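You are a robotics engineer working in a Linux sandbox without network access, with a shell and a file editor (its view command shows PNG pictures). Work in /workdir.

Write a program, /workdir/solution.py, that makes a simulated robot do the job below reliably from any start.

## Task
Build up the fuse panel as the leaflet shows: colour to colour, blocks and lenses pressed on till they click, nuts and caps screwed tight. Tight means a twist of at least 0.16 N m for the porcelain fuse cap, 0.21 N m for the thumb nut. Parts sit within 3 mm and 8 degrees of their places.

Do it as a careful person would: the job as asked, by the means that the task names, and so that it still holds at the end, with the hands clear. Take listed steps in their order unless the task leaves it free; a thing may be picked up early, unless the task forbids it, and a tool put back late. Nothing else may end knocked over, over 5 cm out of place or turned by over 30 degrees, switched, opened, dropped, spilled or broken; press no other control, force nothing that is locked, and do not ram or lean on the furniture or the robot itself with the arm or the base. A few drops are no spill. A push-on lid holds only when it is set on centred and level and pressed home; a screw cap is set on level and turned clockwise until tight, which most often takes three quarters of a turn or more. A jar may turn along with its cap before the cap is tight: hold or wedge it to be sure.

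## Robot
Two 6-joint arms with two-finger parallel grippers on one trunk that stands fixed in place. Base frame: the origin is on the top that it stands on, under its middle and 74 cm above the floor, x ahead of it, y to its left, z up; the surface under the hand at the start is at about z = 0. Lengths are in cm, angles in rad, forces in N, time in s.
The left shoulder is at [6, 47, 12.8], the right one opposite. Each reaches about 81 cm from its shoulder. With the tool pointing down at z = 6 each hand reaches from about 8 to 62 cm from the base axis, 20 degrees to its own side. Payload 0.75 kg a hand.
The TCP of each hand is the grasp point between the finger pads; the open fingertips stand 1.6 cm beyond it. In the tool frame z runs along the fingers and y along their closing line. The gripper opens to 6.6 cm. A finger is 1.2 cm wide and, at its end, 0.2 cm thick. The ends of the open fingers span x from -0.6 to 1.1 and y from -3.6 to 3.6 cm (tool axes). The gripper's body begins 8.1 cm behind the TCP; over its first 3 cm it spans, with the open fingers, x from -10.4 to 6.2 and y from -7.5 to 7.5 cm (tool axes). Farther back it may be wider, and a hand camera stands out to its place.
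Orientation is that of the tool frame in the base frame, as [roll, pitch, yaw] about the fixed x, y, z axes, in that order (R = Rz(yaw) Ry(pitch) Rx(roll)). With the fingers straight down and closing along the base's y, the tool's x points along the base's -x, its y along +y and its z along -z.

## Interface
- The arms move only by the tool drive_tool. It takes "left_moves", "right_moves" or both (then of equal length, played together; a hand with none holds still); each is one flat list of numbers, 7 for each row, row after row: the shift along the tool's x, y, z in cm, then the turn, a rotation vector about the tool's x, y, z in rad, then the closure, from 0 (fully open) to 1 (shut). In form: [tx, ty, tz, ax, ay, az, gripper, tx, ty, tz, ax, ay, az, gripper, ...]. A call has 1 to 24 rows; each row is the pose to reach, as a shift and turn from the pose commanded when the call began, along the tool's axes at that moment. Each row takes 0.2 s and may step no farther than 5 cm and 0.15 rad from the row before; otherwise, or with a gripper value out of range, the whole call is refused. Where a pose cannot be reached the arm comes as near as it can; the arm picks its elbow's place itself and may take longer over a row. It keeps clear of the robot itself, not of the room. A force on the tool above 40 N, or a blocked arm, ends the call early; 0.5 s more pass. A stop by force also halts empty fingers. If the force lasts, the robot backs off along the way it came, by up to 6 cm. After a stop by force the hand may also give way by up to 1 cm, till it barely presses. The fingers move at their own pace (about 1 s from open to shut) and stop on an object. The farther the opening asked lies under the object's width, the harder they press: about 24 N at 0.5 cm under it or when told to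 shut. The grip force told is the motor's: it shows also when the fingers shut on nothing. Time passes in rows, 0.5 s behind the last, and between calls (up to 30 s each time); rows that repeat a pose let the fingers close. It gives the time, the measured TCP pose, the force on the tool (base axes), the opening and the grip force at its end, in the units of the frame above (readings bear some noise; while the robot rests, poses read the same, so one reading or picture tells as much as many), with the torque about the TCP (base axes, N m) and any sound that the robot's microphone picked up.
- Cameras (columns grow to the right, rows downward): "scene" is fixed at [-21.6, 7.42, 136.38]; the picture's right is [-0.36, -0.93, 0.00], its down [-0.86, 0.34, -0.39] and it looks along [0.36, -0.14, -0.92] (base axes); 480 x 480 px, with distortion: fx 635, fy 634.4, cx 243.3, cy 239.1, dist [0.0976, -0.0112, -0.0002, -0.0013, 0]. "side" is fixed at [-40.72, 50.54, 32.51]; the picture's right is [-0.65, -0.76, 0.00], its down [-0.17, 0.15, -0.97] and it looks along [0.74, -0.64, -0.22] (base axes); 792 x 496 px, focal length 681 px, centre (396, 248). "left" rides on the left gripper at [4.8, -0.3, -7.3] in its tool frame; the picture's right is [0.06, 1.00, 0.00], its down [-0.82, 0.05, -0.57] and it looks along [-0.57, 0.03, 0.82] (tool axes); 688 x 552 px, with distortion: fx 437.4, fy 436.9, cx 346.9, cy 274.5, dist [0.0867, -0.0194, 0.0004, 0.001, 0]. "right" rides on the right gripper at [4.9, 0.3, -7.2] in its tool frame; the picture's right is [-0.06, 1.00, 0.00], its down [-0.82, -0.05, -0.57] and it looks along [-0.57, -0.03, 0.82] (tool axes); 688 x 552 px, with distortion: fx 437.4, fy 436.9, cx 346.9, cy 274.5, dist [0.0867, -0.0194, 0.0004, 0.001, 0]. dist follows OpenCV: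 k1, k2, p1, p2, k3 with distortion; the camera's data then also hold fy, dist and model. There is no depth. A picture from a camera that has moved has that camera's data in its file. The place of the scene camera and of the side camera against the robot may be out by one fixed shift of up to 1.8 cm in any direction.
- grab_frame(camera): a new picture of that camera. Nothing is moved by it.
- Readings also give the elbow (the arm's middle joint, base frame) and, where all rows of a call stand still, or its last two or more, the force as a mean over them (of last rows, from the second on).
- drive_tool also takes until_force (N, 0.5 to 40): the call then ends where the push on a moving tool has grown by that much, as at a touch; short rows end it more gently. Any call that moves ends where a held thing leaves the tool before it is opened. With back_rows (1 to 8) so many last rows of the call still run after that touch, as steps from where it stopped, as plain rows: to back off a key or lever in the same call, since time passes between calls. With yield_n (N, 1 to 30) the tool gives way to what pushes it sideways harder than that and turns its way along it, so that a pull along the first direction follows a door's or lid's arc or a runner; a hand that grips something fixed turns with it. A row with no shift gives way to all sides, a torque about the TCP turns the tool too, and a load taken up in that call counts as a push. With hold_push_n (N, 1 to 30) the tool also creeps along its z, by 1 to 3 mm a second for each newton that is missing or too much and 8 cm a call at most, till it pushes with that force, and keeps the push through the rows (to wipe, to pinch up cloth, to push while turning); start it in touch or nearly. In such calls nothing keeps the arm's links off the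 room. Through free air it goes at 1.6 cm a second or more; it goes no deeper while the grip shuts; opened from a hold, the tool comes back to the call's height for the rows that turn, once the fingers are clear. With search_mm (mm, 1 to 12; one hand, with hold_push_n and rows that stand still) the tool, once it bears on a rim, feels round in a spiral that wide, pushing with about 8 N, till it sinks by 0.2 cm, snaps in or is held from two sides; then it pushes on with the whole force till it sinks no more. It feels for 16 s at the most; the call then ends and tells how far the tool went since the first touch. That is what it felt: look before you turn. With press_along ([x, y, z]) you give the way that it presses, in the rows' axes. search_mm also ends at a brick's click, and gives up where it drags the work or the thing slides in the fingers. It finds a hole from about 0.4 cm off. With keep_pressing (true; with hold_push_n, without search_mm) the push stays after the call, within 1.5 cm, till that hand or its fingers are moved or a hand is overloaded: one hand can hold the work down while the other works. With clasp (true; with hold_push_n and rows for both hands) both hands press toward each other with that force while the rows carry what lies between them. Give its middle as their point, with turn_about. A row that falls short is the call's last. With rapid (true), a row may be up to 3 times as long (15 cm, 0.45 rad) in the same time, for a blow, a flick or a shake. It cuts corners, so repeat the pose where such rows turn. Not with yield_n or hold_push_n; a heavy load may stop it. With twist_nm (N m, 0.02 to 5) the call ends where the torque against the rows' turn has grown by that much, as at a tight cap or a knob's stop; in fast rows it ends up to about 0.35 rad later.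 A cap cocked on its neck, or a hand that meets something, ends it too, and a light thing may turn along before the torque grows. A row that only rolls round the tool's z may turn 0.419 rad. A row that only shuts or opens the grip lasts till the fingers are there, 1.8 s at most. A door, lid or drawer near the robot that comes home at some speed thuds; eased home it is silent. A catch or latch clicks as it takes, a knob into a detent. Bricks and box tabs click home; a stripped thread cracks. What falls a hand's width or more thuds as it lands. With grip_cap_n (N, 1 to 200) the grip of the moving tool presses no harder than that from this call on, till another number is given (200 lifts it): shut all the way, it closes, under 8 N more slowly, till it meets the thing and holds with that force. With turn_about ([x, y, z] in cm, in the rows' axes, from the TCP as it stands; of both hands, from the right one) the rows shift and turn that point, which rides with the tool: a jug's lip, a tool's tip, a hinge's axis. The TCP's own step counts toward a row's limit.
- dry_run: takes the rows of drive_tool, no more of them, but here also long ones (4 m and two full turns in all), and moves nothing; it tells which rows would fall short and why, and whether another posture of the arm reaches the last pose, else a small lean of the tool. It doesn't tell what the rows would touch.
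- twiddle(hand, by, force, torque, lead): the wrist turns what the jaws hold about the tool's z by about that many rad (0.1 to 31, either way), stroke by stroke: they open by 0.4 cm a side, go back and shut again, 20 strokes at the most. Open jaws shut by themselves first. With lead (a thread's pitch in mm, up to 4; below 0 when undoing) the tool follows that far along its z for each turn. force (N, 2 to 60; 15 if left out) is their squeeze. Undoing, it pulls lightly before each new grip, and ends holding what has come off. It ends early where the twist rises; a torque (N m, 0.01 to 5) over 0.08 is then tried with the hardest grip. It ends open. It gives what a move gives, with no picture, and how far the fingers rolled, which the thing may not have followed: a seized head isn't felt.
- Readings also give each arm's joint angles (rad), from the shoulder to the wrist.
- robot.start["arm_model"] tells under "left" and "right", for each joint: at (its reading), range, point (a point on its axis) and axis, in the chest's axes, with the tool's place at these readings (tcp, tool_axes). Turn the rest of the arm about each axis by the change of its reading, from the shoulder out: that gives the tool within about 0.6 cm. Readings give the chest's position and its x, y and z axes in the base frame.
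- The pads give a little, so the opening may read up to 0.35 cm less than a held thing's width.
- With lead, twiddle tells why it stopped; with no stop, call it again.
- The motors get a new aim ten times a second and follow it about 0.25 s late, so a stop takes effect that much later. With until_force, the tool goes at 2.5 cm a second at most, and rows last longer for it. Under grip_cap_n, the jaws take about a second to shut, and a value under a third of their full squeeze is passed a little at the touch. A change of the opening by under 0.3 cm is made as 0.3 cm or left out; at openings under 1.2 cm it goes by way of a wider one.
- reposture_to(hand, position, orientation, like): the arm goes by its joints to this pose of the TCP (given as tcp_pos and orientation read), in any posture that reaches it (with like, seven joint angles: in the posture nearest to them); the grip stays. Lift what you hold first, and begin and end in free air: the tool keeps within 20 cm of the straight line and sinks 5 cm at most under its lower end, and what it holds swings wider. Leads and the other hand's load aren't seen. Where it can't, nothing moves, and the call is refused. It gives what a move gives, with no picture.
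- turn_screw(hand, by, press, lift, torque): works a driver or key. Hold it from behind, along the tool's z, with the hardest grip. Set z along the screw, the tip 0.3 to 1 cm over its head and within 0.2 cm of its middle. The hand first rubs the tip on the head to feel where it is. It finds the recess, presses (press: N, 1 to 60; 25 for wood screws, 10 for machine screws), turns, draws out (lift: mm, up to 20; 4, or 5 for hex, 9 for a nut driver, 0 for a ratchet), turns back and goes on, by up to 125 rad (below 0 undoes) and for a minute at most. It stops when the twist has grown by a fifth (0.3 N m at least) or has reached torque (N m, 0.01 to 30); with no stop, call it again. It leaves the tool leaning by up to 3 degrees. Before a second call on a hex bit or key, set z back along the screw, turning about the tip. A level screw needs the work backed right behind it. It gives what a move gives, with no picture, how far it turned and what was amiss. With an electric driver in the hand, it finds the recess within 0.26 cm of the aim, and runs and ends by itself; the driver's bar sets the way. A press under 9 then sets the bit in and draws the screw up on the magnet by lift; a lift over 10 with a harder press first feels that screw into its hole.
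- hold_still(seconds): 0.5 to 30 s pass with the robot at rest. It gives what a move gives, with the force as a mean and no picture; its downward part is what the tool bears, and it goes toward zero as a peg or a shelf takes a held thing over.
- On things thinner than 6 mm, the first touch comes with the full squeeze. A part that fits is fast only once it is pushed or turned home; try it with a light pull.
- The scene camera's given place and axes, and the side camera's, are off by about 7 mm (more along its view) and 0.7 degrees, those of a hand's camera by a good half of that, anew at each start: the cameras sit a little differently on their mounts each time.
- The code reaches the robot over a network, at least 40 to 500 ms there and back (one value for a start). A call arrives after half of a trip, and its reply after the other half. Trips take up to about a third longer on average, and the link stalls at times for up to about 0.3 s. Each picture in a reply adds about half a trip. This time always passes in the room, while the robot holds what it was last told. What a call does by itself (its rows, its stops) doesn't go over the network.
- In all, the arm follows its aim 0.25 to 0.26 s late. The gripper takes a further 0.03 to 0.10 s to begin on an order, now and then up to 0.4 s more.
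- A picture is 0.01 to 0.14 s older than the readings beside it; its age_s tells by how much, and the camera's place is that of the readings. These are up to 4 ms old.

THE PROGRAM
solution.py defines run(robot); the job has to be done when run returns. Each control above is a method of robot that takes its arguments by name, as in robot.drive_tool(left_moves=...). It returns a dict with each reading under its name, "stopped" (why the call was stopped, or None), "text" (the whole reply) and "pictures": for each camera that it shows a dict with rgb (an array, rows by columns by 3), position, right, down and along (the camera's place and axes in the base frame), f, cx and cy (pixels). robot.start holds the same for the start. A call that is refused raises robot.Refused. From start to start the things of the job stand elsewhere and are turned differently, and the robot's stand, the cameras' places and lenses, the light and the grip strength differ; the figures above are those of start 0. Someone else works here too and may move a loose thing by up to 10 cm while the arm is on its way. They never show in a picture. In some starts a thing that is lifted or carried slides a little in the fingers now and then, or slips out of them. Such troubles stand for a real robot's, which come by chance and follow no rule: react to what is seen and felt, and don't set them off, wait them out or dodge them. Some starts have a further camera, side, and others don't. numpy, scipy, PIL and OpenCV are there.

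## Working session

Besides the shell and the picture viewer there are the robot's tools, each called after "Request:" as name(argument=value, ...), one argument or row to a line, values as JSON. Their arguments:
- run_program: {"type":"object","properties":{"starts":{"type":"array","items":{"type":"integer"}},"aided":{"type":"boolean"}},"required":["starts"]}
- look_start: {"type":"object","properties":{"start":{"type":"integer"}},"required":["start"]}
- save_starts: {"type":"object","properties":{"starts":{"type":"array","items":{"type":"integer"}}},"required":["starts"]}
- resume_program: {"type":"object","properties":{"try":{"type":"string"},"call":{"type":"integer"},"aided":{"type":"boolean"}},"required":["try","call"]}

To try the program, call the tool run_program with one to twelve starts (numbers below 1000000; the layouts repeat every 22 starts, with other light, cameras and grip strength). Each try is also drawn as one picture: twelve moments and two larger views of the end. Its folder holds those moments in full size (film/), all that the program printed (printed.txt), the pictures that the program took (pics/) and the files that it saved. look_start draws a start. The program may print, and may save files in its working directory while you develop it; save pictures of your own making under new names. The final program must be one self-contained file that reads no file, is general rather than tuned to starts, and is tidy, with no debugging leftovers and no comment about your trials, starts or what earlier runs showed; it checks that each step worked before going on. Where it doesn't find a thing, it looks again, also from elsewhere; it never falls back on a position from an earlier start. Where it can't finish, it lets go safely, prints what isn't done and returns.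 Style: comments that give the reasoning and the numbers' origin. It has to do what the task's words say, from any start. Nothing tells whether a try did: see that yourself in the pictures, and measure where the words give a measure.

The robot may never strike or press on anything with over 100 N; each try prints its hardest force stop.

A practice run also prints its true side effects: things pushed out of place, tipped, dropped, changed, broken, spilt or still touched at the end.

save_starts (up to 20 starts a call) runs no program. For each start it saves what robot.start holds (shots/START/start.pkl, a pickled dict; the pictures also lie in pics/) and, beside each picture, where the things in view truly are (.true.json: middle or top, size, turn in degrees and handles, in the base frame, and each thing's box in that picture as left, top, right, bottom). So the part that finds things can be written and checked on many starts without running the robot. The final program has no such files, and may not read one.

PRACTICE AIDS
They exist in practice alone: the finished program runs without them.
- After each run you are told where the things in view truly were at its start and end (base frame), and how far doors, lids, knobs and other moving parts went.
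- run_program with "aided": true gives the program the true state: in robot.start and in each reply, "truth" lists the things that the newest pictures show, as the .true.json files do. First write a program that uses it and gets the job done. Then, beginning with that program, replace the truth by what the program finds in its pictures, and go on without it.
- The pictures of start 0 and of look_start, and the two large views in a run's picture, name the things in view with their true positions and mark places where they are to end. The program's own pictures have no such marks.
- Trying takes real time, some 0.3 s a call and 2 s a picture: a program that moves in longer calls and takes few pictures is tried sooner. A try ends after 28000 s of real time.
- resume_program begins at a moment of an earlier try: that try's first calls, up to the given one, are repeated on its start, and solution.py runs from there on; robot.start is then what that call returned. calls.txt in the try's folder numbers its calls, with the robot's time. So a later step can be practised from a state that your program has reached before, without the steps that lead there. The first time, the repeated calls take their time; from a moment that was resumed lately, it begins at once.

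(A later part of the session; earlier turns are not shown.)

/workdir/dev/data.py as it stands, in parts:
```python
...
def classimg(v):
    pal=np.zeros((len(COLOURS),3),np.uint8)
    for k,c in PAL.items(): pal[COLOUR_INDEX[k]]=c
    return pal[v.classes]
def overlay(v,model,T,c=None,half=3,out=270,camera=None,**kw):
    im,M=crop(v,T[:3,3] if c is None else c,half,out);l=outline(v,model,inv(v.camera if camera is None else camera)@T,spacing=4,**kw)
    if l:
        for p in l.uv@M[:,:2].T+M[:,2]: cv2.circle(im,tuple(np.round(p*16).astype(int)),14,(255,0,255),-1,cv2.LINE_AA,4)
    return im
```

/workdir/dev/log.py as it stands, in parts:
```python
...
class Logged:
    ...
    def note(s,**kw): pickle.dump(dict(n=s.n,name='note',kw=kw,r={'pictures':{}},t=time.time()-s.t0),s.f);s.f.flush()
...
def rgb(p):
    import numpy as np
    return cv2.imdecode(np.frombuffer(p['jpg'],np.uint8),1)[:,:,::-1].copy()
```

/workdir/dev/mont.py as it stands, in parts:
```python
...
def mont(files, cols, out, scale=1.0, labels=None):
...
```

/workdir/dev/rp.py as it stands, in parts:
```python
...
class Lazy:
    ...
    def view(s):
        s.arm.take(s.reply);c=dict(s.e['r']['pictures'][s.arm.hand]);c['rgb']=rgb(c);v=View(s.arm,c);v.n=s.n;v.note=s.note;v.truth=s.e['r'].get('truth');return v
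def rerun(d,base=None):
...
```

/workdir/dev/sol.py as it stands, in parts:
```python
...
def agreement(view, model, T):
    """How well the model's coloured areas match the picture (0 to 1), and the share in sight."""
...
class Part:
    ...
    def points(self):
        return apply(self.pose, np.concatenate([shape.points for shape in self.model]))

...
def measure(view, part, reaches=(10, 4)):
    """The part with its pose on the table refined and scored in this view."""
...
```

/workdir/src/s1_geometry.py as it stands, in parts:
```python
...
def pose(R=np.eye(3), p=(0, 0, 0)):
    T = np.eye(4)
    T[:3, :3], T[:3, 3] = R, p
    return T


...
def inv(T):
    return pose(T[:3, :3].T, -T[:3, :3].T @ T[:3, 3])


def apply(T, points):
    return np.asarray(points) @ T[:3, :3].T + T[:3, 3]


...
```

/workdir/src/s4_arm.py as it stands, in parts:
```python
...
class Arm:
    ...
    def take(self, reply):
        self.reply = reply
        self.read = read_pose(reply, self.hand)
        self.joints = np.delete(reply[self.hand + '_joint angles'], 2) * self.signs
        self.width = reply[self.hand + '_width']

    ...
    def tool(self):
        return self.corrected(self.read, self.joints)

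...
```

```bash
cd /workdir; cat src/s9_building.py; cat dev/log.py dev/state.py dev/exp5.py dev/mk.sh dev/says.py dev/ed.py dev/build.py dev/h1.py dev/mont.py
```

```text
# ---------------------------------------------------------------- building

Job = namedtuple('Job', 'kind colour place')
JOBS = ([Job('block', colour, place) for colour, place in CLIPS.items()]
        + [Job(kind, colour, place) for kind in ('ring', 'cartridge')
           for colour, place in SOCKETS.items()]
        + [Job('cover', 'grey', (0., 0.))]
        + [Job('nut', 'brass', place) for place in STUDS]
        + [Job('lens', 'orange', place) for place in LAMPS]
        + [Job('cap', 'white', place) for place in SOCKETS.values()])

# Heights of a part's underside above the table. entry: where it strikes if it
# is off its place. rest: how far it goes in under a light push. home: where it
# ends. floor: what lies below this cannot be seen then.
Seat = namedtuple('Seat', 'entry rest home floor')
SEATS = {'block': Seat(2.1, 1.6, 1.5, 2.2), 'ring': Seat(4., 3.1, 3.1, 4.1),
         'cartridge': Seat(4.9, 4., 3.5, 5.), 'cover': Seat(5.96, 4., 4., 4.),
         'nut': Seat(5.96, 5.1, 4.35, 4.4), 'lens': Seat(5.49, 4.65, 4.5, 4.6),
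         'cap': Seat(4.5, 3.97, 3.05, 4.5)}
CLICKING = ('block', 'lens')
HOVER = 9.3     # a held part's underside clears the cartridges and the caps
# tips: the fingertips' height while they turn it. twist: the wrist's reading
# to reach: 1.5 times the twist asked for, plus 0.07 N m of the wrist's friction.
Thread = namedtuple('Thread', 'tips twist')
THREADS = {'nut': Thread(4.8, .385), 'cap': Thread(7.1, .31)}
PADS = np.array([.32, 0, TIP])      # where the pads hold a knurl by the whole of its flats
TRIES = 4
NEARLY = (.3, .3, .2, .004, .004, .02)      # spread of the panel's pose as the hand sees it


class Builder(Handler):
    """Builds the parts into the panel with the right hand."""

    def __init__(self, robot):
        super().__init__(robot)
        self.arm = self.arms['right']

    def holding_at(self, job, height, turn):
        """The tool's pose that holds the load upright over its place."""
        return self.scene.panel @ pose(rot_z(turn), (*job.place, height)) @ inv(self.load.held.pose)

    def height(self):
        """The height of the load's underside."""
        return (inv(self.scene.panel) @ self.arm.tool @ self.load.held.pose)[2, 3]

    def best_turn(self, job):
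        """The part's turn on the panel that leaves the arm room and shows the camera the panel."""
        terrain, arm = Terrain(self.scene), self.arm

        def cost(turn):
            T = self.holding_at(job, HOVER, turn)
            if arm.solve(self.holding_at(job, SEATS[job.kind].home, turn)) is None:
                return np.inf
            in_view = -T[:3, 0] @ (self.scene.panel[:3, 3] - T[:3, 3])
            roll = inverse(arm.shoulder, T)[5]
            return (terrain.cost(arm, T, arm.width) - .05 * in_view
                    + .3 * abs(roll + 1.5 * (job.kind in THREADS)))

        return min({'cover': [0], 'block': [0, np.pi]}.get(job.kind, HEADINGS), key=cost)

    def take_aim(self):
        """Measure the load and the panel in one picture, so that the arm's errors cancel."""
        view = self.arm.look()
        held = self.refit(view, 'any')
        found = fit(view, panel_model(self.scene.built), level(self.scene.panel), NEARLY, (16, 8, 4),
                    hidden=screened(view, held), spacing=4)
        if found.quality < .55:
            raise Trouble('the panel is not where it was')
        if angle_between(held.pose[:3, 2], -Z) > .3:
            raise Trouble(f'the {held} has turned in the fingers')
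        self.scene.panel = found.pose

    def insert(self, job, turn):
        """Lower the load into its place as far as it goes under a light push."""
        arm, seat = self.arm, SEATS[job.kind]
        caught = (seat.entry + seat.rest) / 2
        self.travel(arm, self.holding_at(job, HOVER, turn))
        for _ in range(3):
            self.take_aim()
            arm.heard = ''
            above = self.holding_at(job, seat.entry + .3, turn)
            if arm.slide(above, .3, until_force=12):
                arm.settle(above, self.load.held.pose[:3, 3], .05)
                arm.slide(self.holding_at(job, seat.rest - .2, turn), .2, until_force=8)
            if self.height() > caught:
                arm.press(9, search_mm=4)
            if self.height() < caught:
                return
            arm.slide(shift(z=HOVER - self.height()) @ arm.tool, .3)
        raise Trouble(f'the {self.load.held} does not go into its place')

    def press_home(self, job):
        """Press the load home, no harder than it takes."""
        for force in (11, 16, 21, 26):
            if job.kind in CLICKING and 'snap' in self.arm.heard:
                return
            if job.kind not in CLICKING and self.height() < SEATS[job.kind].home + .2:
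                return
            self.arm.press(force, 1.6)

    def let_go(self, kind):
        """Open the fingers a little, after taking off the push so that the arm does not jump."""
        self.arm.press(1.5)
        self.arm.set_opening(KINDS[kind].width + .8)
        self.load = None

    def turn_hand(self, start, roll, **options):
        """From the pose start, turn the hand about the pads' middle till its last joint is at roll."""
        arm, axis = self.arm, shift(*apply(start, PADS))
        angle = roll - inverse(arm.shoulder, start)[5]
        poses = [axis @ pose(rot_z(-part)) @ inv(axis) @ start
                 for part in np.linspace(0, angle, int(10 * abs(angle)) + 2)]
        path = [arm.solve(T) for T in poses]
        if any(q is None for q in path):
            raise Trouble('the wrist cannot turn there')
        return arm.follow(path, **options) and poses[-1]

    def take_hold(self, job, roll):
        """Turn the open hand back round a nut or cap, and shut the fingers on it."""
        arm = self.arm
        R = attitude(yaw_of(arm.tool @ pose(DOWN)))
        tips = apply(self.scene.panel, [*job.place, THREADS[job.kind].tips])
        arm.settle(self.turn_hand(pose(R, tips - R @ PADS), roll, speed=.95), PADS, .08, 3)
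        arm.set_opening(0)
        if abs(arm.width + .15 - KINDS[job.kind].width) > .3:
            raise Trouble(f'the {job.kind} is not on its thread')

    def tighten(self, job):
        """Turn on in small steps; whether the twist has come up to what is wanted.

        The knurl has eight flats, and the pads pass on the most torque from one of them.
        """
        twists = [0.]
        for _ in range(36):
            self.arm.drive([pose(rot_z(.025))] * 2)
            twists.append(self.arm.twist)
            if np.mean(twists[-2:]) > THREADS[job.kind].twist:
                return True
        return False

    def screw(self, job):
        """Run the nut or cap in the fingers down its thread, stroke by stroke, and tighten it."""
        arm = self.arm
        first, last = Terrain(self.scene).free_roll(arm, arm.tool)
        for _ in range(16):
            # The report of a slip also comes when the pads ride over the knurl's corners.
            with suppress(Slipped):
                if self.turn_hand(arm.tool, last, hold_push_n=3, twist_nm=.12) is False:
                    if arm.posture[5] > last - 1:
                        self.let_go(job.kind)
                        self.take_hold(job, last - 1.5)
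                    if self.tighten(job):
                        return
            self.let_go(job.kind)
            self.take_hold(job, first)
        raise Trouble(f'the {job.kind} does not get tight')

    def seated(self, job, turn):
        """The part as the hand, drawn back from it, sees it in the panel's frame."""
        arm, seat = self.arm, SEATS[job.kind]
        part = Part(job.kind, job.colour, pose(rot_z(turn), (*job.place, seat.home)))
        top = apply(self.scene.panel, part.points)[:, 2].max()
        arm.slide(shift(z=max(top + TIP + 2.5 - arm.tool[2, 3], 4)) @ arm.tool, .3)
        view = arm.look()
        model = [shape._replace(foot=seat.floor - seat.home) for shape in part.model]
        found = fit(view, model, self.scene.panel @ part.pose, (.15, .15, .4, .04, .04, .02),
                    (20, 10, 4), behind='any', spacing=4)
        return replace(part, pose=inv(self.scene.panel) @ found.pose, score=found.quality)

    def install(self, job):
        turn = self.best_turn(job)
        self.insert(job, turn)
        try:
            if job.kind in THREADS:
                self.screw(job)
            else:
                self.press_home(job)
        finally:
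            self.let_go(job.kind)
        part = self.seated(job, turn)
        home = pose(rot_z(turn), (*job.place, SEATS[job.kind].home))
        if job.kind == 'cover':
            # It has about 0.12 cm of play; what is measured of that is partly the arm's error.
            step = .6 * difference(part.pose, home) * [1, 1, 0, 0, 0, 1]
            home = nudged(home, np.clip(step, -.12, .12))
        self.scene.built.append(replace(part, pose=home))

    def find_panel(self):
        """Look for the panel anew, in case it has been moved."""
        model = panel_model(self.scene.built)
        for turn in (0, 1, -1, 2, -2):
            view = self.look_at(self.arm, self.scene.panel[:3, 3], 30, turn)
            covered = any(part.kind == 'cover' for part in self.scene.built)
            found = view and (find_plate(view, model, 4.3 if covered else 2.5, ON_TABLE)
                              or fit(view, model, level(self.scene.panel), ON_TABLE))
            if found and found.quality > .6:
                self.scene.panel = level(found.pose)
                return
        raise Trouble('the panel is nowhere to be seen')

    def build(self, job):
        for attempt in range(TRIES):
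            try:
                if attempt:
                    self.empty_hands()
                    self.find_panel()
                self.fetch(job.kind, job.colour)
                return self.install(job)
            except Trouble:
                if attempt == TRIES - 1:
                    raise
import pickle,time,cv2
class Logged:
    def __init__(s,robot):
        s.r=robot;s.Refused=robot.Refused;s.start=robot.start;s.n=0;s.f=open('log.pkl','wb');s.t0=time.time()
        s.dump('start',{},robot.start)
    def dump(s,name,kw,r):
        d={k:v for k,v in r.items() if k!='pictures'};d['pictures']={}
        for c,p in r.get('pictures',{}).items():
            d['pictures'][c]={k:v for k,v in p.items() if k!='rgb'}
            d['pictures'][c]['jpg']=cv2.imencode('.jpg',p['rgb'][:,:,::-1],[cv2.IMWRITE_JPEG_QUALITY,98,cv2.IMWRITE_JPEG_SAMPLING_FACTOR,cv2.IMWRITE_JPEG_SAMPLING_FACTOR_444])[1].tobytes()
        pickle.dump(dict(n=s.n,name=name,kw=kw,r=d,t=time.time()-s.t0),s.f);s.f.flush()
    def note(s,**kw): pickle.dump(dict(n=s.n,name='note',kw=kw,r={'pictures':{}},t=time.time()-s.t0),s.f);s.f.flush()
    def __getattr__(s,name):
        def call(**kw):
            r=getattr(s.r,name)(**kw);s.n+=1;s.dump(name,kw,r);return r
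        return call
def load(d):
    L=[]
    with open(d+'/log.pkl','rb') as f:
        while True:
            try: L.append(pickle.load(f))
            except Exception: break
    return L
def rgb(p):
    import numpy as np
    return cv2.imdecode(np.frombuffer(p['jpg'],np.uint8),1)[:,:,::-1].copy()
def dump_state(b,label):
    d={k:v for k,v in b.__dict__.items() if k not in('robot','arms','scene','arm','load')}
    part=lambda p:dict(p.__dict__)
    st=dict(arms={h:{k:(tuple(v) if k=='fingers' and v is not None else v) for k,v in a.__dict__.items() if k not in('robot','reply')} for h,a in b.arms.items()},
        panel=b.scene.panel,built=[part(p) for p in b.scene.built],loose=[part(p) for p in b.scene.loose],votes=__import__('zlib').compress(b.scene.votes.tobytes(),1),
        own={k:v for k,v in d.items() if isinstance(v,(int,float,str,np.ndarray))})
    b.robot.note(kind='state',label=label,state=st);return st
def load_state(b,st):
    for h,a in b.arms.items():
        a.__dict__.update(st['arms'][h]);a.fingers=a.fingers and Fit(*a.fingers)
    b.scene.panel=st['panel'];b.scene.built=[Part(**p) for p in st['built']];b.scene.loose=[Part(**p) for p in st['loose']]
    b.scene.votes=np.frombuffer(__import__('zlib').decompress(st['votes']),np.int16).reshape(4,*GRID).copy();b.__dict__.update(st['own'])
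import traceback,re,os,glob,functools
np.set_printoptions(precision=2,suppress=True,linewidth=200)
B=None
def say(*a): B.robot.note(kind='say',text=' '.join(str(x) for x in a))
def extra(r): return ' | '.join(l for l in r['text'].split('\n') if not re.match(r'(clock|left|right|chest|stops so far)',l)).replace('(right hand): the ','').replace('stopped in row','STOP').replace('force on the tool changed by as much as was asked','force').split('; the commanded')[0]
def state(a):
    s=''
    if B.load is not None and B.load.grip.arm is a:
        p=inv(B.scene.panel)@a.tool@B.load.held.pose;s='part %s tilt %.1f'%(p[:3,3],np.degrees(np.arccos(min(p[2,2],1))))
    elif B.scene.panel is not None:
        p=inv(B.scene.panel)@a.tool;s='tips %s tilt %.1f'%(apply(p,TIP*Z),np.degrees(np.arccos(min(-p[2,2],1))))
    return '%s q6 %.3f F %s tw %.3f w %.2f/%.0f %s'%(s,a.joints[5],a.reply[a.hand+'_force'],a.twist,a.width,a.reply[a.hand+'_finger_force'],extra(a.reply))
def hook(cls,name,after=None,before=None):
    f=getattr(cls,name)
    @functools.wraps(f)
    def g(s,*a,**k):
        if before: before(s,*a,**k)
        r=f(s,*a,**k)
        if after: after(s,r,*a,**k)
        return r
    setattr(cls,name,g)
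VERB=[False]
for nm in ('slide','settle','press','set_opening'):
    hook(Arm,nm,lambda s,r,*a,nm=nm,**k:VERB[0] and say('  ',nm,*[('%.2f'%x) for x in a if np.isscalar(x)],k or '',state(s)))
hook(Builder,'turn_hand',lambda s,r,start,roll,**k:k.get('twist_nm') and say('   stroke',state(s.arm)[:150],truth(JOB[0].kind,np.array(JOB[0].place))[0]))
JOB=[None];TW=[]
hook(Builder,'screw',None,lambda s,job:(JOB.__setitem__(0,job),verb(False)))
hook(Builder,'take_hold',lambda s,r,*a:say('   hold',state(s.arm)))
hook(Arm,'drive',lambda s,r,*a,**k:TW.append('%.2f'%s.twist+('!'+s.reply['heard'] if s.reply.get('heard') else '')))
hook(Builder,'tighten',lambda s,r,job:say('   tighten',r,*TW,state(s.arm)),lambda s,job:TW.clear())
def verb(v): VERB[0]=v
hook(Builder,'install',lambda s,r,job:verb(False),lambda s,job:(dump(s,'install',job),verb(True)))
pd=lambda p:p and dict(p.__dict__)
hook(Handler,'inspect',lambda s,r,arm,part:say(' inspect',arm.hand,part,part.waist,'%.2f'%part.score,'->',r and (r.waist-part.waist,'%.2f up %.1f'%(r.score,r.pose[2,2]))),lambda s,arm,part:s.robot.note(kind='inspect',part=pd(part)))
hook(Handler,'choose',lambda s,r,k,c:say(' choose',r[0],'cost %.1f'%r[1].cost,r[1].grip.arm.hand,'tilt %.0f'%np.degrees(np.arccos(-r[1].grip.tool[2,2])),r[1].target and r[1].target.waist))
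hook(Handler,'search',None,lambda s,k,c,p:say(' search',k,c,p[0]))
OLD={}
def refit0(s,view,behind='table'): OLD['h']=s.load.held;s.robot.note(kind='refit',held=pd(s.load.held),behind=behind,panel=s.scene.panel)
hook(Handler,'refit',lambda s,r,*a:say(' refit',r.pose[:3,3],difference(r.pose,OLD['h'].pose)[[0,2,4]]*[10,10,57],'%.2f w %.2f'%(r.score,s.load.grip.arm.width)),refit0)
hook(Builder,'take_aim',lambda s,r:say(' aim',difference(s.scene.panel,OLD['p'])*[10,10,10,57,57,57],'%.2f %d'%(OLD['f'].quality,OLD['f'].count)),lambda s:OLD.update(p=level(s.scene.panel)))
_fit=fit
def fit(*a,**k): OLD['f']=_fit(*a,**k);return OLD['f']
def truth(kind,xy):
    T=B.arm.reply.get('truth') or [];tr=[t for t in T if t['name']=='fuse panel']
    if tr:
        TP=pose(rot_z(np.radians(tr[0]['yaw'])),[*tr[0]['centre'][:2],0])
        return [(apply(inv(TP),t['centre'])[:2]-xy,t['tilt'],t['foot_top_z']) for t in T if kind in t['name'] and norm(apply(inv(TP),t['centre'])[:2]-xy)<3.2],tr[0]['centre'][:2],tr[0]['yaw']
def seated1(s,r,job,turn):
    s.robot.note(kind='seated',job=tuple(job),turn=turn,panel=s.scene.panel,built=[pd(p) for p in s.scene.built]);s.arm.drive([np.eye(4)])
    say(' seated',job.kind,r.pose[:3,3]-[*job.place,SEATS[job.kind].home],'tilt %.1f q %.2f'%(np.degrees(np.arccos(min(r.pose[2,2],1))),r.score),'truth',truth(job.kind,np.array(job.place)))
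hook(Builder,'seated',seated1)
def trouble(s):
    if sys.exc_info()[1] is None and OLD.get('t'): say('TROUBLE',OLD.pop('t'));verb(False)
import sys
_ti=Trouble.__init__
def ti(s,m): _ti(s,m);B and (say('TROUBLE',m,[f.name for f in traceback.extract_stack()[-7:-1] if f.name!='g']),print('trouble:',m[:60]),verb(False))
Trouble.__init__=ti
def dump(b,label,job=None):
    b.arm.drive([np.eye(4)])
    st=dump_state(b,label);st['job']=job and JOBS.index(job);st['label']=label
    st['load']=b.load and (pd(b.load.part),(b.load.grip.arm.hand,*b.load.grip[1:]),pd(b.load.held))
    os.makedirs('/workdir/states',exist_ok=True);r=b.arm.reply
    pickle.dump(st,open('/workdir/states/%.1f_%.2f_%.2f.pkl'%(r['clock'],*r['right_tcp_pos'][:2]),'wb'))
    say('@@',label,job and job[:2],'call',b.robot.n,'t',r['clock'])
def resume(robot):
    r=robot.start;key=np.array([r['clock'],*r['right_tcp_pos'][:2]])
    f=min(glob.glob('/workdir/states/*.pkl'),key=lambda f:norm(np.array(os.path.basename(f)[:-4].split('_'),float)-key));st=pickle.load(open(f,'rb'))
    r['pictures']={h:dict(right=X,down=Y,along=Z,position=Z) for h in('left','right')}
    b=Builder(robot);load_state(b,st);print('resumed',os.path.basename(f),key)
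    for a in b.arms.values(): a.take(r)
    if st['load']: p,g,h=st['load'];b.load=Load(Part(**p),Grip(b.arms[g[0]],*g[1:]),Part(**h))
    return b,st
def run(robot):
    global B
    robot=Logged(robot);first=0
    try:
        if robot.start['clock']>0:
            B,st=resume(robot);first=st['job'];B.robot.note(kind='state',label='resumed',state=st)
            if st['label']=='install':
                try: B.install(JOBS[first]);first+=1
                except Trouble: pass
        else:
            B=Builder(robot);B.survey()
            say('survey',[(len(a.sightings),round(a.fingers.quality,2)) for a in B.arms.values()],B.scene.panel[:3,3],' '.join('%s %.2f,'%(p,p.score) for p in B.scene.loose))
        for job in JOBS[first:][:globals().get('COUNT',99)]:
            dump(B,'job',job)
            try: B.build(job)
            except Trouble as e:
                print('FAILED',job,e);say('FAILED',job)
                break
        globals().get('AFTER',lambda:0)()
        for a in B.arms.values(): B.park(a)
    except Exception: print(traceback.format_exc()[-900:])
cd /workdir/dev && python3 build.py log.py state.py "$@" && cd .. && python3 -c "import solution" && echo built
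import sys,re;from log import load
for d in sys.argv[1:]:
    print('#####',d)
    for e in load('../runs/'+d):
        if e['name']=='note' and e['kw'].get('kind')=='say': print(e['n'],re.sub(r'right joints allow[^]]*\]( \| )?|np.float64','',e['kw']['text']))
def sub(path, old, new):
    path='/workdir/src/'+[f for f in __import__('os').listdir('/workdir/src') if f.startswith(path)][0]
    s=open(path).read()
    assert s.count(old)==1,(path,old[:60],s.count(old))
    open(path,'w').write(s.replace(old,new))
def between(path, a, b, new):
    path='/workdir/src/'+[f for f in __import__('os').listdir('/workdir/src') if f.startswith(path)][0]
    s=open(path).read();assert s.count(a)==1,(a,s.count(a));i=s.index(a);j=len(s) if b is None else s.index(b,i)
    open(path,'w').write(s[:i]+new+s[j:])
import sys,glob,os
os.chdir('/workdir')
core=''.join(open(f).read() for f in sorted(glob.glob('src/s*.py')))
open('dev/sol.py','w').write(core)
if len(sys.argv)>1:
    extra=''.join('\n\n'+open('dev/'+f).read() for f in sys.argv[1:] if f!='final')
    open('solution.py','w').write(core+extra)
# per call: J6, twist, width, tool shift
from rp import *
import sys
d=sys.argv[1];lo,hi=int(sys.argv[2]),int(sys.argv[3])
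L=load('../runs/'+d);T0=None
for e in L[1:]:
    r=e['r']
    if e['name']=='drive_tool' and lo<=e['n']<=hi:
        T=read_pose(r,'right');T0=T if T0 is None else T0;kw=dict(e['kw']);m=np.reshape(kw.pop('right_moves'),(-1,7))
        tr=[(t['centre'],t['yaw']) for t in r.get('truth') or [] if t['name']=='fuse panel']
        print(e['n'],'cmd %.3f'%m[-1,5],'q6 %.3f'%r['right_joint angles'][6],'tw %.2f'%(-T[:3,2]@r['right_torque']),'w %.2f/%.0f'%(r['right_width'],r['right_finger_force']),(T-T0)[:3,3],r['right_force'],kw or '',r.get('heard') or '',(r['stopped'] or '')[30:60],tr and tr[0][1])
import cv2, numpy as np, sys
def mont(files, cols, out, scale=1.0, labels=None):
    ims=[cv2.imread(f) if isinstance(f,str) else f for f in files]
    h=max(i.shape[0] for i in ims); w=max(i.shape[1] for i in ims)
    rows=(len(ims)+cols-1)//cols
    M=np.zeros((rows*h,cols*w,3),np.uint8)
    for k,i in enumerate(ims):
        i=i.copy()
        if labels: cv2.putText(i,str(labels[k]),(4,18),0,0.6,(0,255,255),2)
        M[k//cols*h:k//cols*h+i.shape[0],k%cols*w:k%cols*w+i.shape[1]]=i
    if scale!=1: M=cv2.resize(M,None,fx=scale,fy=scale,interpolation=cv2.INTER_AREA if scale<1 else cv2.INTER_CUBIC)
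    cv2.imwrite(out,M)
```

```bash
cd /workdir/dev; cat rp.py; ls ../runs ../runs/011*; grep -n -E "choose|inspect|search|TROUBLE|FAILED|@@" /tmp/s9.txt | tail -50 | cut -c1-220
```

```text
from data import *
import pickle,zlib
exec(open('state.py').read())
class Lazy:
    def __init__(s,arm,e,reply,note): s.arm,s.e,s.reply,s.note,s.n=arm,e,reply,note,e['n']
    def view(s):
        s.arm.take(s.reply);c=dict(s.e['r']['pictures'][s.arm.hand]);c['rgb']=rgb(c);v=View(s.arm,c);v.n=s.n;v.note=s.note;v.truth=s.e['r'].get('truth');return v
def rerun(d,base=None):
    L=load('../runs/'+d);b=Handler(Fake(L));V=[];note={};reply=L[0]['r']
    states=[e['kw']['state'] for e in (load('../runs/'+base) if base else L) if e['name']=='note' and e['kw'].get('kind')=='state']
    if states: load_state(b,states[0])
    for e in L[1:]:
        if 'left_width' in e['r']: reply=e['r']
        if e['name']=='note' and e['kw'].get('kind')!='say': note=e['kw']
        if e['name']=='grab_frame': V.append(Lazy(b.arms[e['kw']['camera']],e,reply,note));note={}
    return L,b,V,states
def held_overlay(v,held,half=2.6,out=260,**kw):
    return overlay(v,in_air(held.model),v.tool@held.pose,apply(v.tool@held.pose,[0,0,KINDS[held.kind].height/2]),half,out,**kw)
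def recal(b,d):
    c,P=pickle.load(open(f'/tmp/cal_{d}.pkl','rb'))
    for h,a in b.arms.items(): a.offset,a.flex,a.mount=c[h]
    b.scene.panel=P
../runs:
003_start0
004_start0
004_start1
004_start2
004_start3
005_start0
005_start1
005_start11
005_start12
005_start16
005_start3
005_start6
005_start9
006_start0
006_start12
006_start3
006_start6
007_start0
007_start3
007_start6
008_start0
008_start1
008_start12
008_start3
008_start6
009_start3
010_start3
011_start0
011_start1
011_start12
011_start6
011_start9

../runs/011_start0:
calls.txt
film
film.png
log.pkl
pics
printed.txt
solution.py

../runs/011_start1:
calls.txt
film
film.png
log.pkl
pics
printed.txt
solution.py

../runs/011_start12:
calls.txt
film
film.png
log.pkl
pics
printed.txt
solution.py

../runs/011_start6:
calls.txt
film
film.png
log.pkl
pics
printed.txt
solution.py

../runs/011_start9:
calls.txt
film
film.png
log.pkl
pics
printed.txt
solution.py
330:720 inspect right white cap [25.95 -5.84 2.08] 0.89 -> None
331:720 search cap white [25.95 -5.84]
332:722 choose white cap cost 4.0 right tilt 45 [25. -5. 3.6]
333:724 inspect right white cap [25.91 -5.88 2.06] 0.85 -> None
334:724 search cap white [25.91 -5.88]
335:726 choose white cap cost 4.0 right tilt 45 [25. -5. 3.6]
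336:728 inspect right white cap [25.94 -5.87 2.08] 0.93 -> None
337:728 search cap white [25.94 -5.87]
338:730 choose white cap cost 4.0 right tilt 45 [25. -5. 3.6]
339:732 inspect right white cap [25.94 -5.87 2.08] 0.89 -> None
340:732 search cap white [25.94 -5.87]
341:734 choose white cap cost 4.0 right tilt 45 [25. -5. 3.6]
342:736 inspect right white cap [25.94 -5.85 2.09] 0.93 -> None
343:736 search cap white [25.94 -5.85]
344:738 choose white cap cost 4.0 right tilt 45 [25. -5. 3.6]
345:740 inspect right white cap [25.92 -5.87 2.06] 0.85 -> None
346:740 search cap white [25.92 -5.87]
347:742 TROUBLE the white cap could not be picked up ['_run_module_as_main', '_run_code', '<module>', 'run', 'build', 'fetch']
348:744 choose white cap cost 4.0 right tilt 45 [25. -5. 3.6]
349:746 inspect right white cap [25.94 -5.87 2.08] 0.93 -> None
350:746 search cap white [25.94 -5.87]
351:748 choose white cap cost 4.0 right tilt 45 [25. -5. 3.6]
352:750 inspect right white cap [25.92 -5.83 2.07] 0.89 -> None
353:750 search cap white [25.92 -5.83]
354:752 choose white cap cost 4.0 right tilt 45 [25. -5. 3.6]
355:754 inspect right white cap [25.91 -5.87 2.07] 0.85 -> None
356:754 search cap white [25.91 -5.87]
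357:756 choose white cap cost 4.0 right tilt 45 [25. -5. 3.6]
358:758 inspect right white cap [25.92 -5.81 2.08] 0.89 -> None
359:758 search cap white [25.92 -5.81]
360:760 choose white cap cost 4.0 right tilt 45 [25. -5. 3.6]
361:762 inspect right white cap [26.01 -5.71 2.08] 0.91 -> None
362:762 search cap white [26.01 -5.71]
363:764 choose white cap cost 4.0 right tilt 45 [25. -5. 3.6]
364:766 inspect right white cap [25.92 -5.83 2.07] 0.88 -> None
365:766 search cap white [25.92 -5.83]
366:768 choose white cap cost 4.0 right tilt 45 [25. -5. 3.6]
367:770 inspect right white cap [25.94 -5.87 2.07] 0.91 -> None
368:770 search cap white [25.94 -5.87]
369:772 choose white cap cost 4.0 right tilt 45 [25. -5. 3.6]
370:774 inspect right white cap [25.95 -5.84 2.08] 0.93 -> None
371:774 search cap white [25.95 -5.84]
372:776 choose white cap cost 4.0 right tilt 45 [25. -5. 3.6]
373:778 inspect right white cap [25.91 -5.86 2.07] 0.89 -> None
374:778 search cap white [25.91 -5.86]
375:780 choose white cap cost 4.0 right tilt 45 [25. -5. 3.6]
376:782 inspect right white cap [25.93 -5.86 2.08] 0.93 -> None
377:782 search cap white [25.93 -5.86]
378:784 TROUBLE the white cap could not be picked up ['_run_module_as_main', '_run_code', '<module>', 'run', 'build', 'fetch']
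379:784 FAILED Job(kind='cap', colour='white', place=(-6.5, 3.0))
```

```bash
cd /workdir/dev; cat data.py; grep -n -E "choose|inspect|search|TROUBLE|FAILED|@@" /tmp/s9.txt | awk -F: '$1>215' | head -40 | cut -c1-220; echo; grep -n -E "choose|inspect|search|TROUBLE|FAILED|@@" /tmp/s6.txt | tail -150 | head -60 | cut -c1-200
```

```text
from c1 import *
def session(st,run='005'):
    L,A,V=replay(f'../runs/{run}_start{st}');P=None;truth=None
    for e in L:
        k=e['kw']
        if e['name']=='note' and k.get('kind')=='calibration':
            a=A[k['hand']];a.offset,a.flex,a.mount,a.calibrated=k['offset'],k['flex'],k['mount'],True;P=k['P']
        if e['name']=='note' and k.get('kind')=='truth': truth=k['truth']
    for a in A.values(): a.gain=white_balance([v for v in V if v.arm is a and v.note.get('kind')=='survey'])
    for v in V: v.refresh()
    return A,V,P,truth
def crop(v,c,half=3.2,out=330):
    uv=v.project(np.array(c));r=half*v.f/norm(np.array(c)-v.camera[:3,3]);s=out/(2*r)
    M=np.array([[s,0,out/2-s*uv[0]],[0,s,out/2-s*uv[1]]]);return cv2.warpAffine(v.rgb[:,:,::-1],M,(out,out),flags=cv2.INTER_CUBIC),M

PAL={'table':(110,150,110),'white':(255,255,255),'brass':(40,170,220),'red':(0,0,255),'green':(0,255,0),'blue':(255,60,0),'orange':(0,110,255),'black':(0,0,0),'glare':(255,0,255),'any':(90,70,70)}
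def classimg(v):
    pal=np.zeros((len(COLOURS),3),np.uint8)
    for k,c in PAL.items(): pal[COLOUR_INDEX[k]]=c
    return pal[v.classes]
def overlay(v,model,T,c=None,half=3,out=270,camera=None,**kw):
    im,M=crop(v,T[:3,3] if c is None else c,half,out);l=outline(v,model,inv(v.camera if camera is None else camera)@T,spacing=4,**kw)
    if l:
        for p in l.uv@M[:,:2].T+M[:,2]: cv2.circle(im,tuple(np.round(p*16).astype(int)),14,(255,0,255),-1,cv2.LINE_AA,4)
    return im
219:559 @@ job ('lens', 'orange') call 559 t 1135.0
220:559 choose orange lens cost 0.1 right tilt 0 None
221:562 inspect right orange lens [ 47.2 -44.09 1. ] 0.80 -> (([-0.14, -0.03, 0.01]), '0.79 up 1.0')
223:569 @@ install ('lens', 'orange') call 569 t 1153.3
234:582 @@ job ('lens', 'orange') call 582 t 1176.6
235:582 choose orange lens cost 4.7 right tilt 20 [ 30. -57.5 1. ]
236:584 inspect right orange lens [ 18.2 -53.7 1. ] 0.77 -> (([-0.02, 0.06, 0.01]), '0.85 up 1.0')
239:596 inspect right orange lens [ 30.16 -57.43 1. ] 0.77 -> (([ 0.02, -0.09, 0.01]), '0.85 up 1.0')
240:596 choose orange lens cost 0.0 right tilt 0 None
241:598 inspect right orange lens [ 30.18 -57.53 1.01] 0.85 -> (([ 0.03, 0.09, -0. ]), '0.84 up 1.0')
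243:605 @@ install ('lens', 'orange') call 605 t 1214.4
254:618 @@ job ('cap', 'white') call 618 t 1237.1
255:618 choose white cap cost 4.0 right tilt 45 [25. -5. 3.6]
256:620 inspect right white cap [25.88 -5.73 2.07] 0.80 -> None
257:620 search cap white [25.88 -5.73]
258:622 choose white cap cost 4.0 right tilt 45 [25. -5. 3.6]
259:624 inspect right white cap [25.92 -5.86 2.08] 0.88 -> None
260:624 search cap white [25.92 -5.86]
261:626 choose white cap cost 4.0 right tilt 45 [25. -5. 3.6]
262:628 inspect right white cap [25.94 -5.9 2.06] 0.86 -> None
263:628 search cap white [25.94 -5.9 ]
264:630 choose white cap cost 4.0 right tilt 45 [25. -5. 3.6]
265:632 inspect right white cap [25.94 -5.84 2.08] 0.93 -> None
266:632 search cap white [25.94 -5.84]
267:634 choose white cap cost 4.0 right tilt 45 [25. -5. 3.6]
268:636 inspect right white cap [25.92 -5.88 2.07] 0.87 -> None
269:636 search cap white [25.92 -5.88]
270:638 choose white cap cost 4.0 right tilt 45 [25. -5. 3.6]
271:640 inspect right white cap [25.92 -5.84 2.08] 0.88 -> None
272:640 search cap white [25.92 -5.84]
273:642 choose white cap cost 4.0 right tilt 45 [25. -5. 3.6]
274:644 inspect right white cap [25.91 -5.74 2.07] 0.88 -> None
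275:644 search cap white [25.91 -5.74]
276:646 choose white cap cost 4.0 right tilt 45 [25. -5. 3.6]
277:648 inspect right white cap [25.96 -5.85 2.08] 0.93 -> None
278:648 search cap white [25.96 -5.85]
279:650 choose white cap cost 4.0 right tilt 45 [25. -5. 3.6]
280:652 inspect right white cap [25.92 -5.76 2.08] 0.88 -> None
281:652 search cap white [25.92 -5.76]
282:654 choose white cap cost 4.0 right tilt 45 [25. -5. 3.6]

268:672 inspect right orange lens [ 2.29 -12.42 1. ] 0.87 -> (([-0.07, 0.07, -0.01]), '0.88 up 1.0')
270:679 @@ install ('lens', 'orange') call 679 t 1504.6
282:697 @@ job ('cap', 'white') call 697 t 1536.5
283:697 choose white cap cost 10.8 left tilt 0 [17.5 12.5 2.07]
284:700 inspect left white cap [25.77 31.19 2.07] 0.88 -> (([0.24, 0.01, 0.08]), '0.96 up 0.0')
287:712 inspect left white cap [17.51 12.55 2.07] 0.88 -> (([ 0.31, -0.11, 0.02]), '0.97 up 0.0')
288:712 choose white cap cost 5.3 left tilt 40 [12.5 7.5 3.61]
289:714 inspect left white cap [17.82 12.44 2.09] 0.97 -> (([0.07, 0.07, 0.01]), '0.99 up 0.0')
290:716 TROUBLE the left arm was stopped: stopped in row 5 (left hand): the force on the tool passed its limit at 44 N (the readings are from after the stop); the commanded pose is now the measured on
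291:719 choose white cap cost 5.3 left tilt 40 [12.5 7.5 3.61]
292:722 inspect left white cap [17.89 12.51 2.1 ] 0.99 -> (([ 0.67, -0.39, 0.02]), '0.99 up 0.0')
295:737 inspect left white cap [12.6 7.4 3.61] 0.99 -> (([-0.05, -0.02, 0.02]), '0.92 up 1.0')
296:737 choose white cap cost 0.0 right tilt 0 None
297:740 inspect right white cap [12.55 7.38 3.63] 0.92 -> (([-0.17, -0.15, -0.04]), '0.89 up 1.0')
299:748 @@ install ('cap', 'white') call 748 t 1646.9
315:802 @@ job ('cap', 'white') call 802 t 1792.5
316:802 choose white cap cost 7.3 left tilt 40 [12.5 7.5 3.6]
317:805 inspect left white cap [23.92 24.15 2.08] 0.86 -> (([-1.04, -0.94, 0.08]), '0.97 up 0.0')
318:805 choose white cap cost 6.5 left tilt 40 [12.5 7.5 3.6]
319:807 inspect left white cap [22.88 23.21 2.16] 0.97 -> (([-0.03, -0.03, -0. ]), '0.96 up 0.0')
322:822 inspect left white cap [12.69 7.3 3.6 ] 0.97 -> (([ 0.01, -0.03, 0.05]), '0.95 up 1.0')
323:822 choose white cap cost 0.0 right tilt 0 None
324:825 inspect right white cap [12.7 7.27 3.65] 0.95 -> (([-0.16, -0.11, -0.07]), '0.89 up 1.0')
326:831 @@ install ('cap', 'white') call 831 t 1852.5
342:882 @@ job ('cap', 'white') call 882 t 1992.9
343:882 choose white cap cost 10.8 left tilt 20 [10. 10. 2.07]
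344:885 inspect left white cap [5.04 9.46 2.07] 0.91 -> (([0.06, 0.05, 0.06]), '0.99 up 0.0')
347:899 inspect left white cap [10.04 10.02 2.07] 0.91 -> (([ 0.27, 0.15, -0.04]), '0.98 up 0.0')
348:899 choose white cap cost 4.7 left tilt 50 [10. 7.5 3.6]
349:901 inspect left white cap [10.31 10.16 2.04] 0.98 -> None
350:901 search cap white [10.31 10.16]
351:903 choose white cap cost 4.7 left tilt 50 [10. 7.5 3.6]
352:905 inspect left white cap [10.29 10.18 2.09] 0.94 -> None
353:905 search cap white [10.29 10.18]
354:907 choose white cap cost 4.7 left tilt 50 [10. 7.5 3.6]
355:909 inspect left white cap [10.3 10.19 2.09] 0.94 -> None
356:909 search cap white [10.3 10.19]
357:911 choose white cap cost 4.7 left tilt 50 [10. 7.5 3.6]
358:913 inspect left white cap [10.25 10.22 2.08] 0.91 -> None
359:913 search cap white [10.25 10.22]
360:915 choose white cap cost 4.7 left tilt 50 [10. 7.5 3.6]
361:917 inspect left white cap [10.29 10.18 2.09] 0.93 -> None
362:917 search cap white [10.29 10.18]
363:919 choose white cap cost 4.7 left tilt 50 [10. 7.5 3.6]
364:921 inspect left white cap [10.35 10.18 2.07] 0.95 -> None
365:921 search cap white [10.35 10.18]
366:923 choose white cap cost 4.7 left tilt 50 [10. 7.5 3.6]
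367:925 inspect left white cap [10.33 10.23 2.06] 0.95 -> None
368:925 search cap white [10.33 10.23]
369:927 choose white cap cost 4.7 left tilt 50 [10. 7.5 3.6]
370:929 inspect left white cap [10.24 10.2 2.08] 0.92 -> None
371:929 search cap white [10.24 10.2 ]
372:931 choose white cap cost 4.7 left tilt 50 [10. 7.5 3.6]
373:933 inspect left white cap [10.34 10.22 2.06] 0.96 -> None
374:933 search cap white [10.34 10.22]
375:935 TROUBLE the white cap could not be picked up ['_run_module_as_main', '_run_code', '<module>', 'run', 'build', 'fetch']
376:938 choose white cap cost 4.7 left tilt 50 [10. 7.5 3.6]
377:941 inspect left white cap [10.34 10.2 2.07] 0.96 -> None
378:941 search cap white [10.34 10.2 ]
379:943 choose white cap cost 4.7 left tilt 50 [10. 7.5 3.6]
```

```bash
cd /workdir/dev; cat > i1.py <<'EOF'
from rp import *
from mont import mont
import sys
ims=[];lab=[]
for d,ns in (('011_start9',(620,)),('011_start6',(714,901))):
    L,b,V,S=rerun(d)
    for lz in V:
        if lz.n in ns or lz.n-1 in ns and False:
            v=lz.view();print(d,lz.n,lz.note.get('kind'))
            p=Part(**lz.note['part']);m=measure(v,p,(24,10,4));print(m.score,m.waist-p.waist,m.pose[:3,2],p.pose[:3,2],agreement(v,m.model,m.pose))
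            ims.append(v.rgb[:,:,::-1].copy());ims.append(classimg(v));ims.append(overlay(v,m.model,m.pose,m.waist,5,552));lab+=[lz.n]*3
mont(ims,3,'/workdir/v/m1.png',.7,lab)
EOF
python3 i1.py
```

```text
011_start9 620 inspect
0.5735840708759531 [-0.02 -0.21 -0.01] [-0.94 -0.35  0.  ] [-0.94 -0.35 -0.  ] (np.float64(0.38661800486618003), np.float64(1.0))
011_start6 714 inspect
0.985245110156731 [0.07 0.07 0.01] [0.49 0.87 0.01] [0.49 0.87 0.  ] (np.float64(0.970707927087749), np.float64(0.9111111111111111))
011_start6 901 inspect
0.6608222480143926 [-0.12  0.06  0.08] [-0.72  0.69  0.  ] [-0.72  0.69  0.  ] (np.float64(0.4617829334180836), np.float64(1.0))
```

View /workdir/v/m1.png

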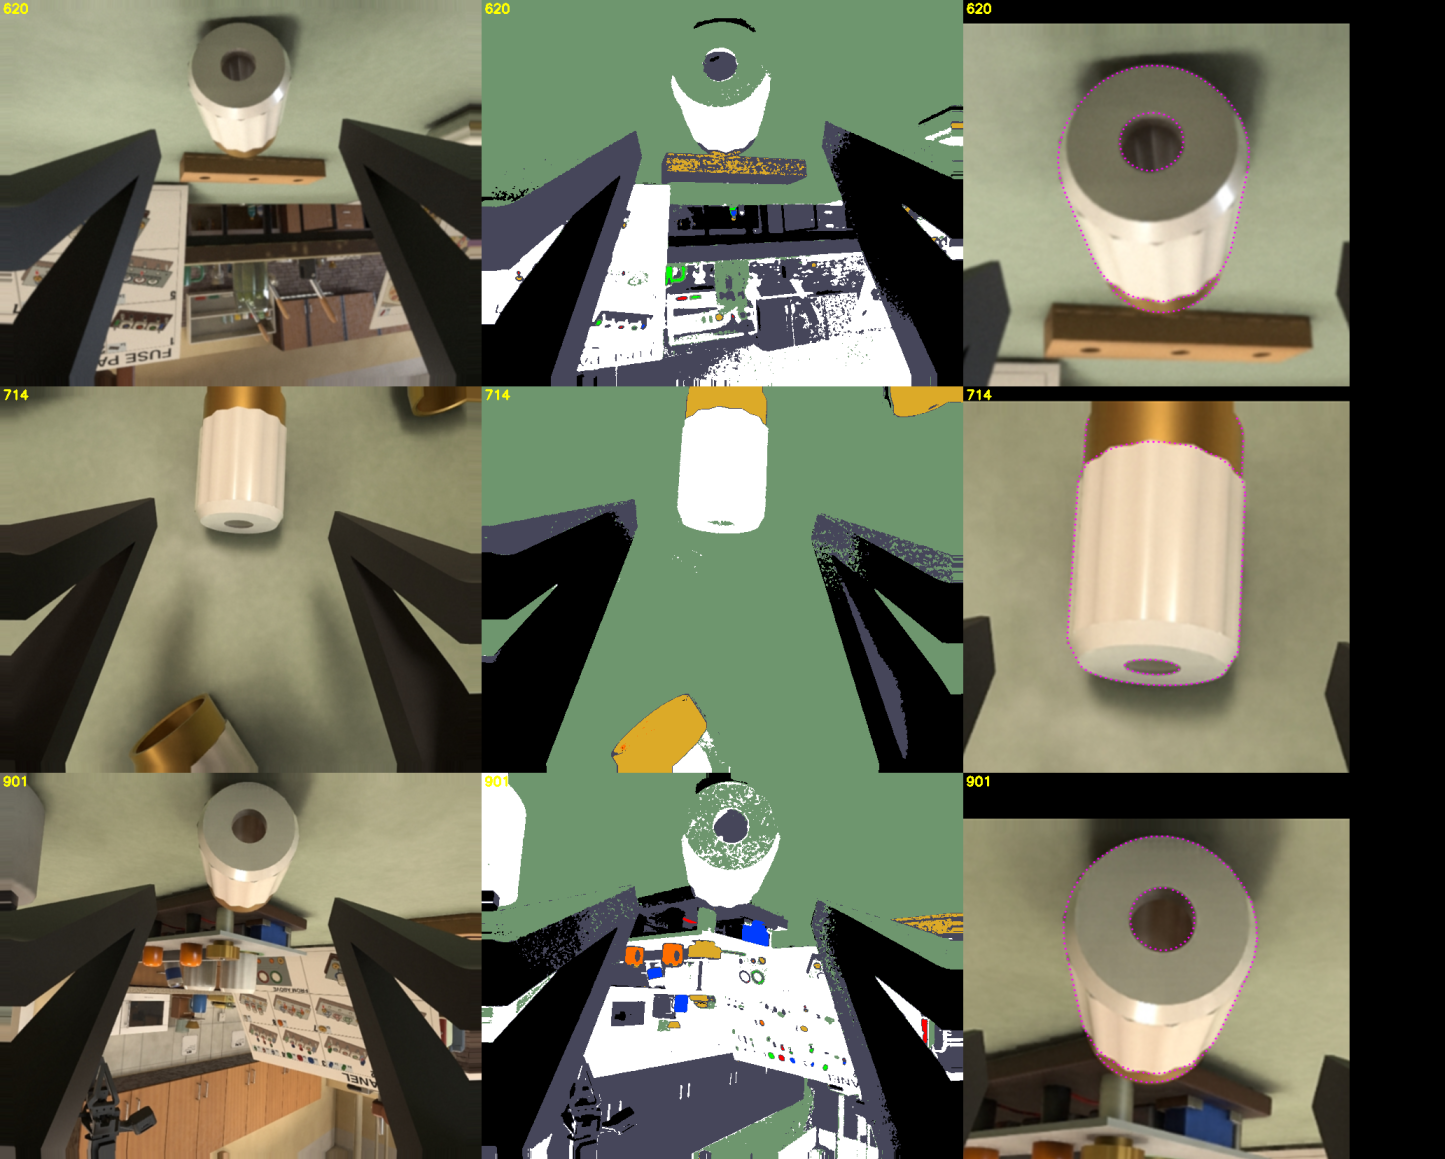

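```bash
cd /workdir/dev; cat > i2.py <<'EOF'
from rp import *
L,b,V,S=rerun('011_start6')
a=b.arms['left']
for e in L:
    if 713<=e['n']<=719 and 'left_width' in e['r']:
        a.take(e['r']);r=e['r'];print(e['n'],e['name'],a.tool[:3,3].round(2),np.round(a.tool[:3,2],2),r['left_force'],r['left_torque'],(r['stopped'] or '')[:90],r.get('heard'))
        for t in r.get('truth') or []:
            if 'cap' in t['name']: print('    ',t['name'],t['centre'],t.get('yaw'),t.get('tilt'),apply(inv(a.tool),t['centre']).round(2))
st=[s for e in L if e['name']=='note' and e['kw'].get('kind')=='state' and e['n']==697 for s in [e['kw']['state']]][0]
for e in L:
    if e['n']==716 and 'left_width' in e['r']: a.take(e['r'])
for p in st['loose']:
    p=Part(**p)
    if p.kind=='cap':
        q=apply(inv(a.tool),p.points);print(p,p.waist,p.pose[:3,2],q.min(0),q.max(0))
        top=p.points[p.points[:,2]>3.9];print(apply(inv(a.tool),top).round(1))
EOF
python3 i2.py; cat ../runs/011_start6/printed.txt | head -30; ls ../runs/011_start6/pics | head
```

```text
713 drive_tool [19.91 16.4   7.12] [-0.32 -0.56 -0.76] [-2.4, 1.2, -0.4] [-0.09, -0.06, -0.01]  None
     porcelain fuse cap [25.4, 23.9, 2.1] -173.0 90 [-10.29  -1.1   -2.13]
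715 drive_tool [18.8  13.58  3.4 ] [-0.31 -0.57 -0.77] [-0.4, 2.4, 7.9] [1.07, -0.46, 0.27]  None
     porcelain fuse cap [25.4, 23.7, 2.1] -173.0 90 [-10.06  -0.87  -6.76]
716 drive_tool [19.34 13.24  3.46] [-0.28 -0.58 -0.76] [0.4, -0.9, 5.3] [0.89, -0.4, 0.16] stopped in row 5 (left hand): the force on the tool passed its limit at 44 N (the readings None
     porcelain fuse cap [25.5, 23.5, 2.1] -172.0 90 [-10.    -0.71  -6.67]
717 drive_tool [29.87 42.03 25.66] [-0.01 -0.01 -1.  ] [-0.4, 0.7, -2.0] [-0.01, 0.02, 0.03]  None
     porcelain fuse cap [24.2, 23.4, 2.1] -172.0 90 [ -0.26 -19.16  23.82]
718 drive_tool [29.88 42.04 25.69] [-0.01 -0.01 -1.  ] [-0.8, 0.6, -1.4] [0.0, -0.07, 0.05]  None
     porcelain fuse cap [24.2, 23.4, 2.1] -172.0 90 [ -0.23 -19.17  23.85]
white cap [5.04 9.46 2.07] [-0.24 -0.97  0.  ] [2.87 8.56 3.5 ] [ 9.66 13.74 10.07]
[[ 5.4 11.4  3.5]
 [ 5.5 11.8  3.5]
 [ 5.5 12.2  3.6]
 [ 6.4 11.1  4.4]
 [ 6.5 11.4  4.4]
 [ 6.6 11.8  4.5]
 [ 6.3 10.7  4.4]
 [ 6.5 11.1  4.3]
 [ 6.6 11.4  4.3]
 [ 6.6 11.8  4.4]
 [ 6.6 12.2  4.6]
 [ 9.2  9.8  6.8]
 [ 9.3 10.1  6.8]
 [ 9.4 10.5  6.8]
 [ 9.5 10.9  6.9]
 [ 9.5 11.3  7. ]]
white cap [25.77 31.19  2.07] [ 0.86  0.51 -0.  ] [-18.05  -0.08 -13.87] [-11.43   6.17  -7.6 ]
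[[-11.8   4.8 -10.9]
 [-11.6   4.5 -10.8]
 [-11.5   4.1 -10.6]
 [-12.7   4.  -11.6]
 [-12.6   3.7 -11.5]
 [-12.4   3.4 -11.4]
 [-12.9   4.4 -11.8]
 [-12.7   4.  -11.7]
 [-12.5   3.7 -11.6]
 [-12.4   3.4 -11.4]
 [-12.3   3.  -11.2]
 [-15.5   2.3 -13.9]
 [-15.2   2.  -13.8]
 [-15.    1.6 -13.7]
 [-14.9   1.3 -13.5]
 [-14.8   1.  -13.3]]
white cap [50.21  8.01  2.07] [-0.  1. -0.] [-11.41 -33.18  -7.35] [ -4.76 -27.15  -0.94]
[[ -4.8 -31.1  -3.9]
 [ -4.9 -31.5  -4. ]
 [ -5.1 -31.8  -4.1]
 [ -5.8 -30.5  -4.7]
 [ -5.9 -30.8  -4.9]
 [ -6.1 -31.2  -4.9]
 [ -5.6 -30.1  -4.6]
 [ -5.7 -30.5  -4.8]
 [ -5.8 -30.8  -4.9]
 [ -6.  -31.2  -5. ]
 [ -6.2 -31.5  -5. ]
 [ -8.2 -28.3  -6.9]
 [ -8.3 -28.7  -7.1]
 [ -8.4 -29.   -7.2]
 [ -8.6 -29.4  -7.3]
 [ -8.8 -29.7  -7.3]]
trouble: the left arm was stopped: stopped in row 5 (left hand): the 
trouble: the white cap could not be picked up
trouble: the white cap could not be picked up
trouble: the white cap could not be picked up
trouble: the white cap could not be picked up
FAILED Job(kind='cap', colour='white', place=(6.5, 3.0)) the white cap could not be picked up
000_left.json
000_left.png
000_right.json
000_right.png
000_scene.json
000_scene.png
000_side.json
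000_side.png
004_right.json
004_right.png
```

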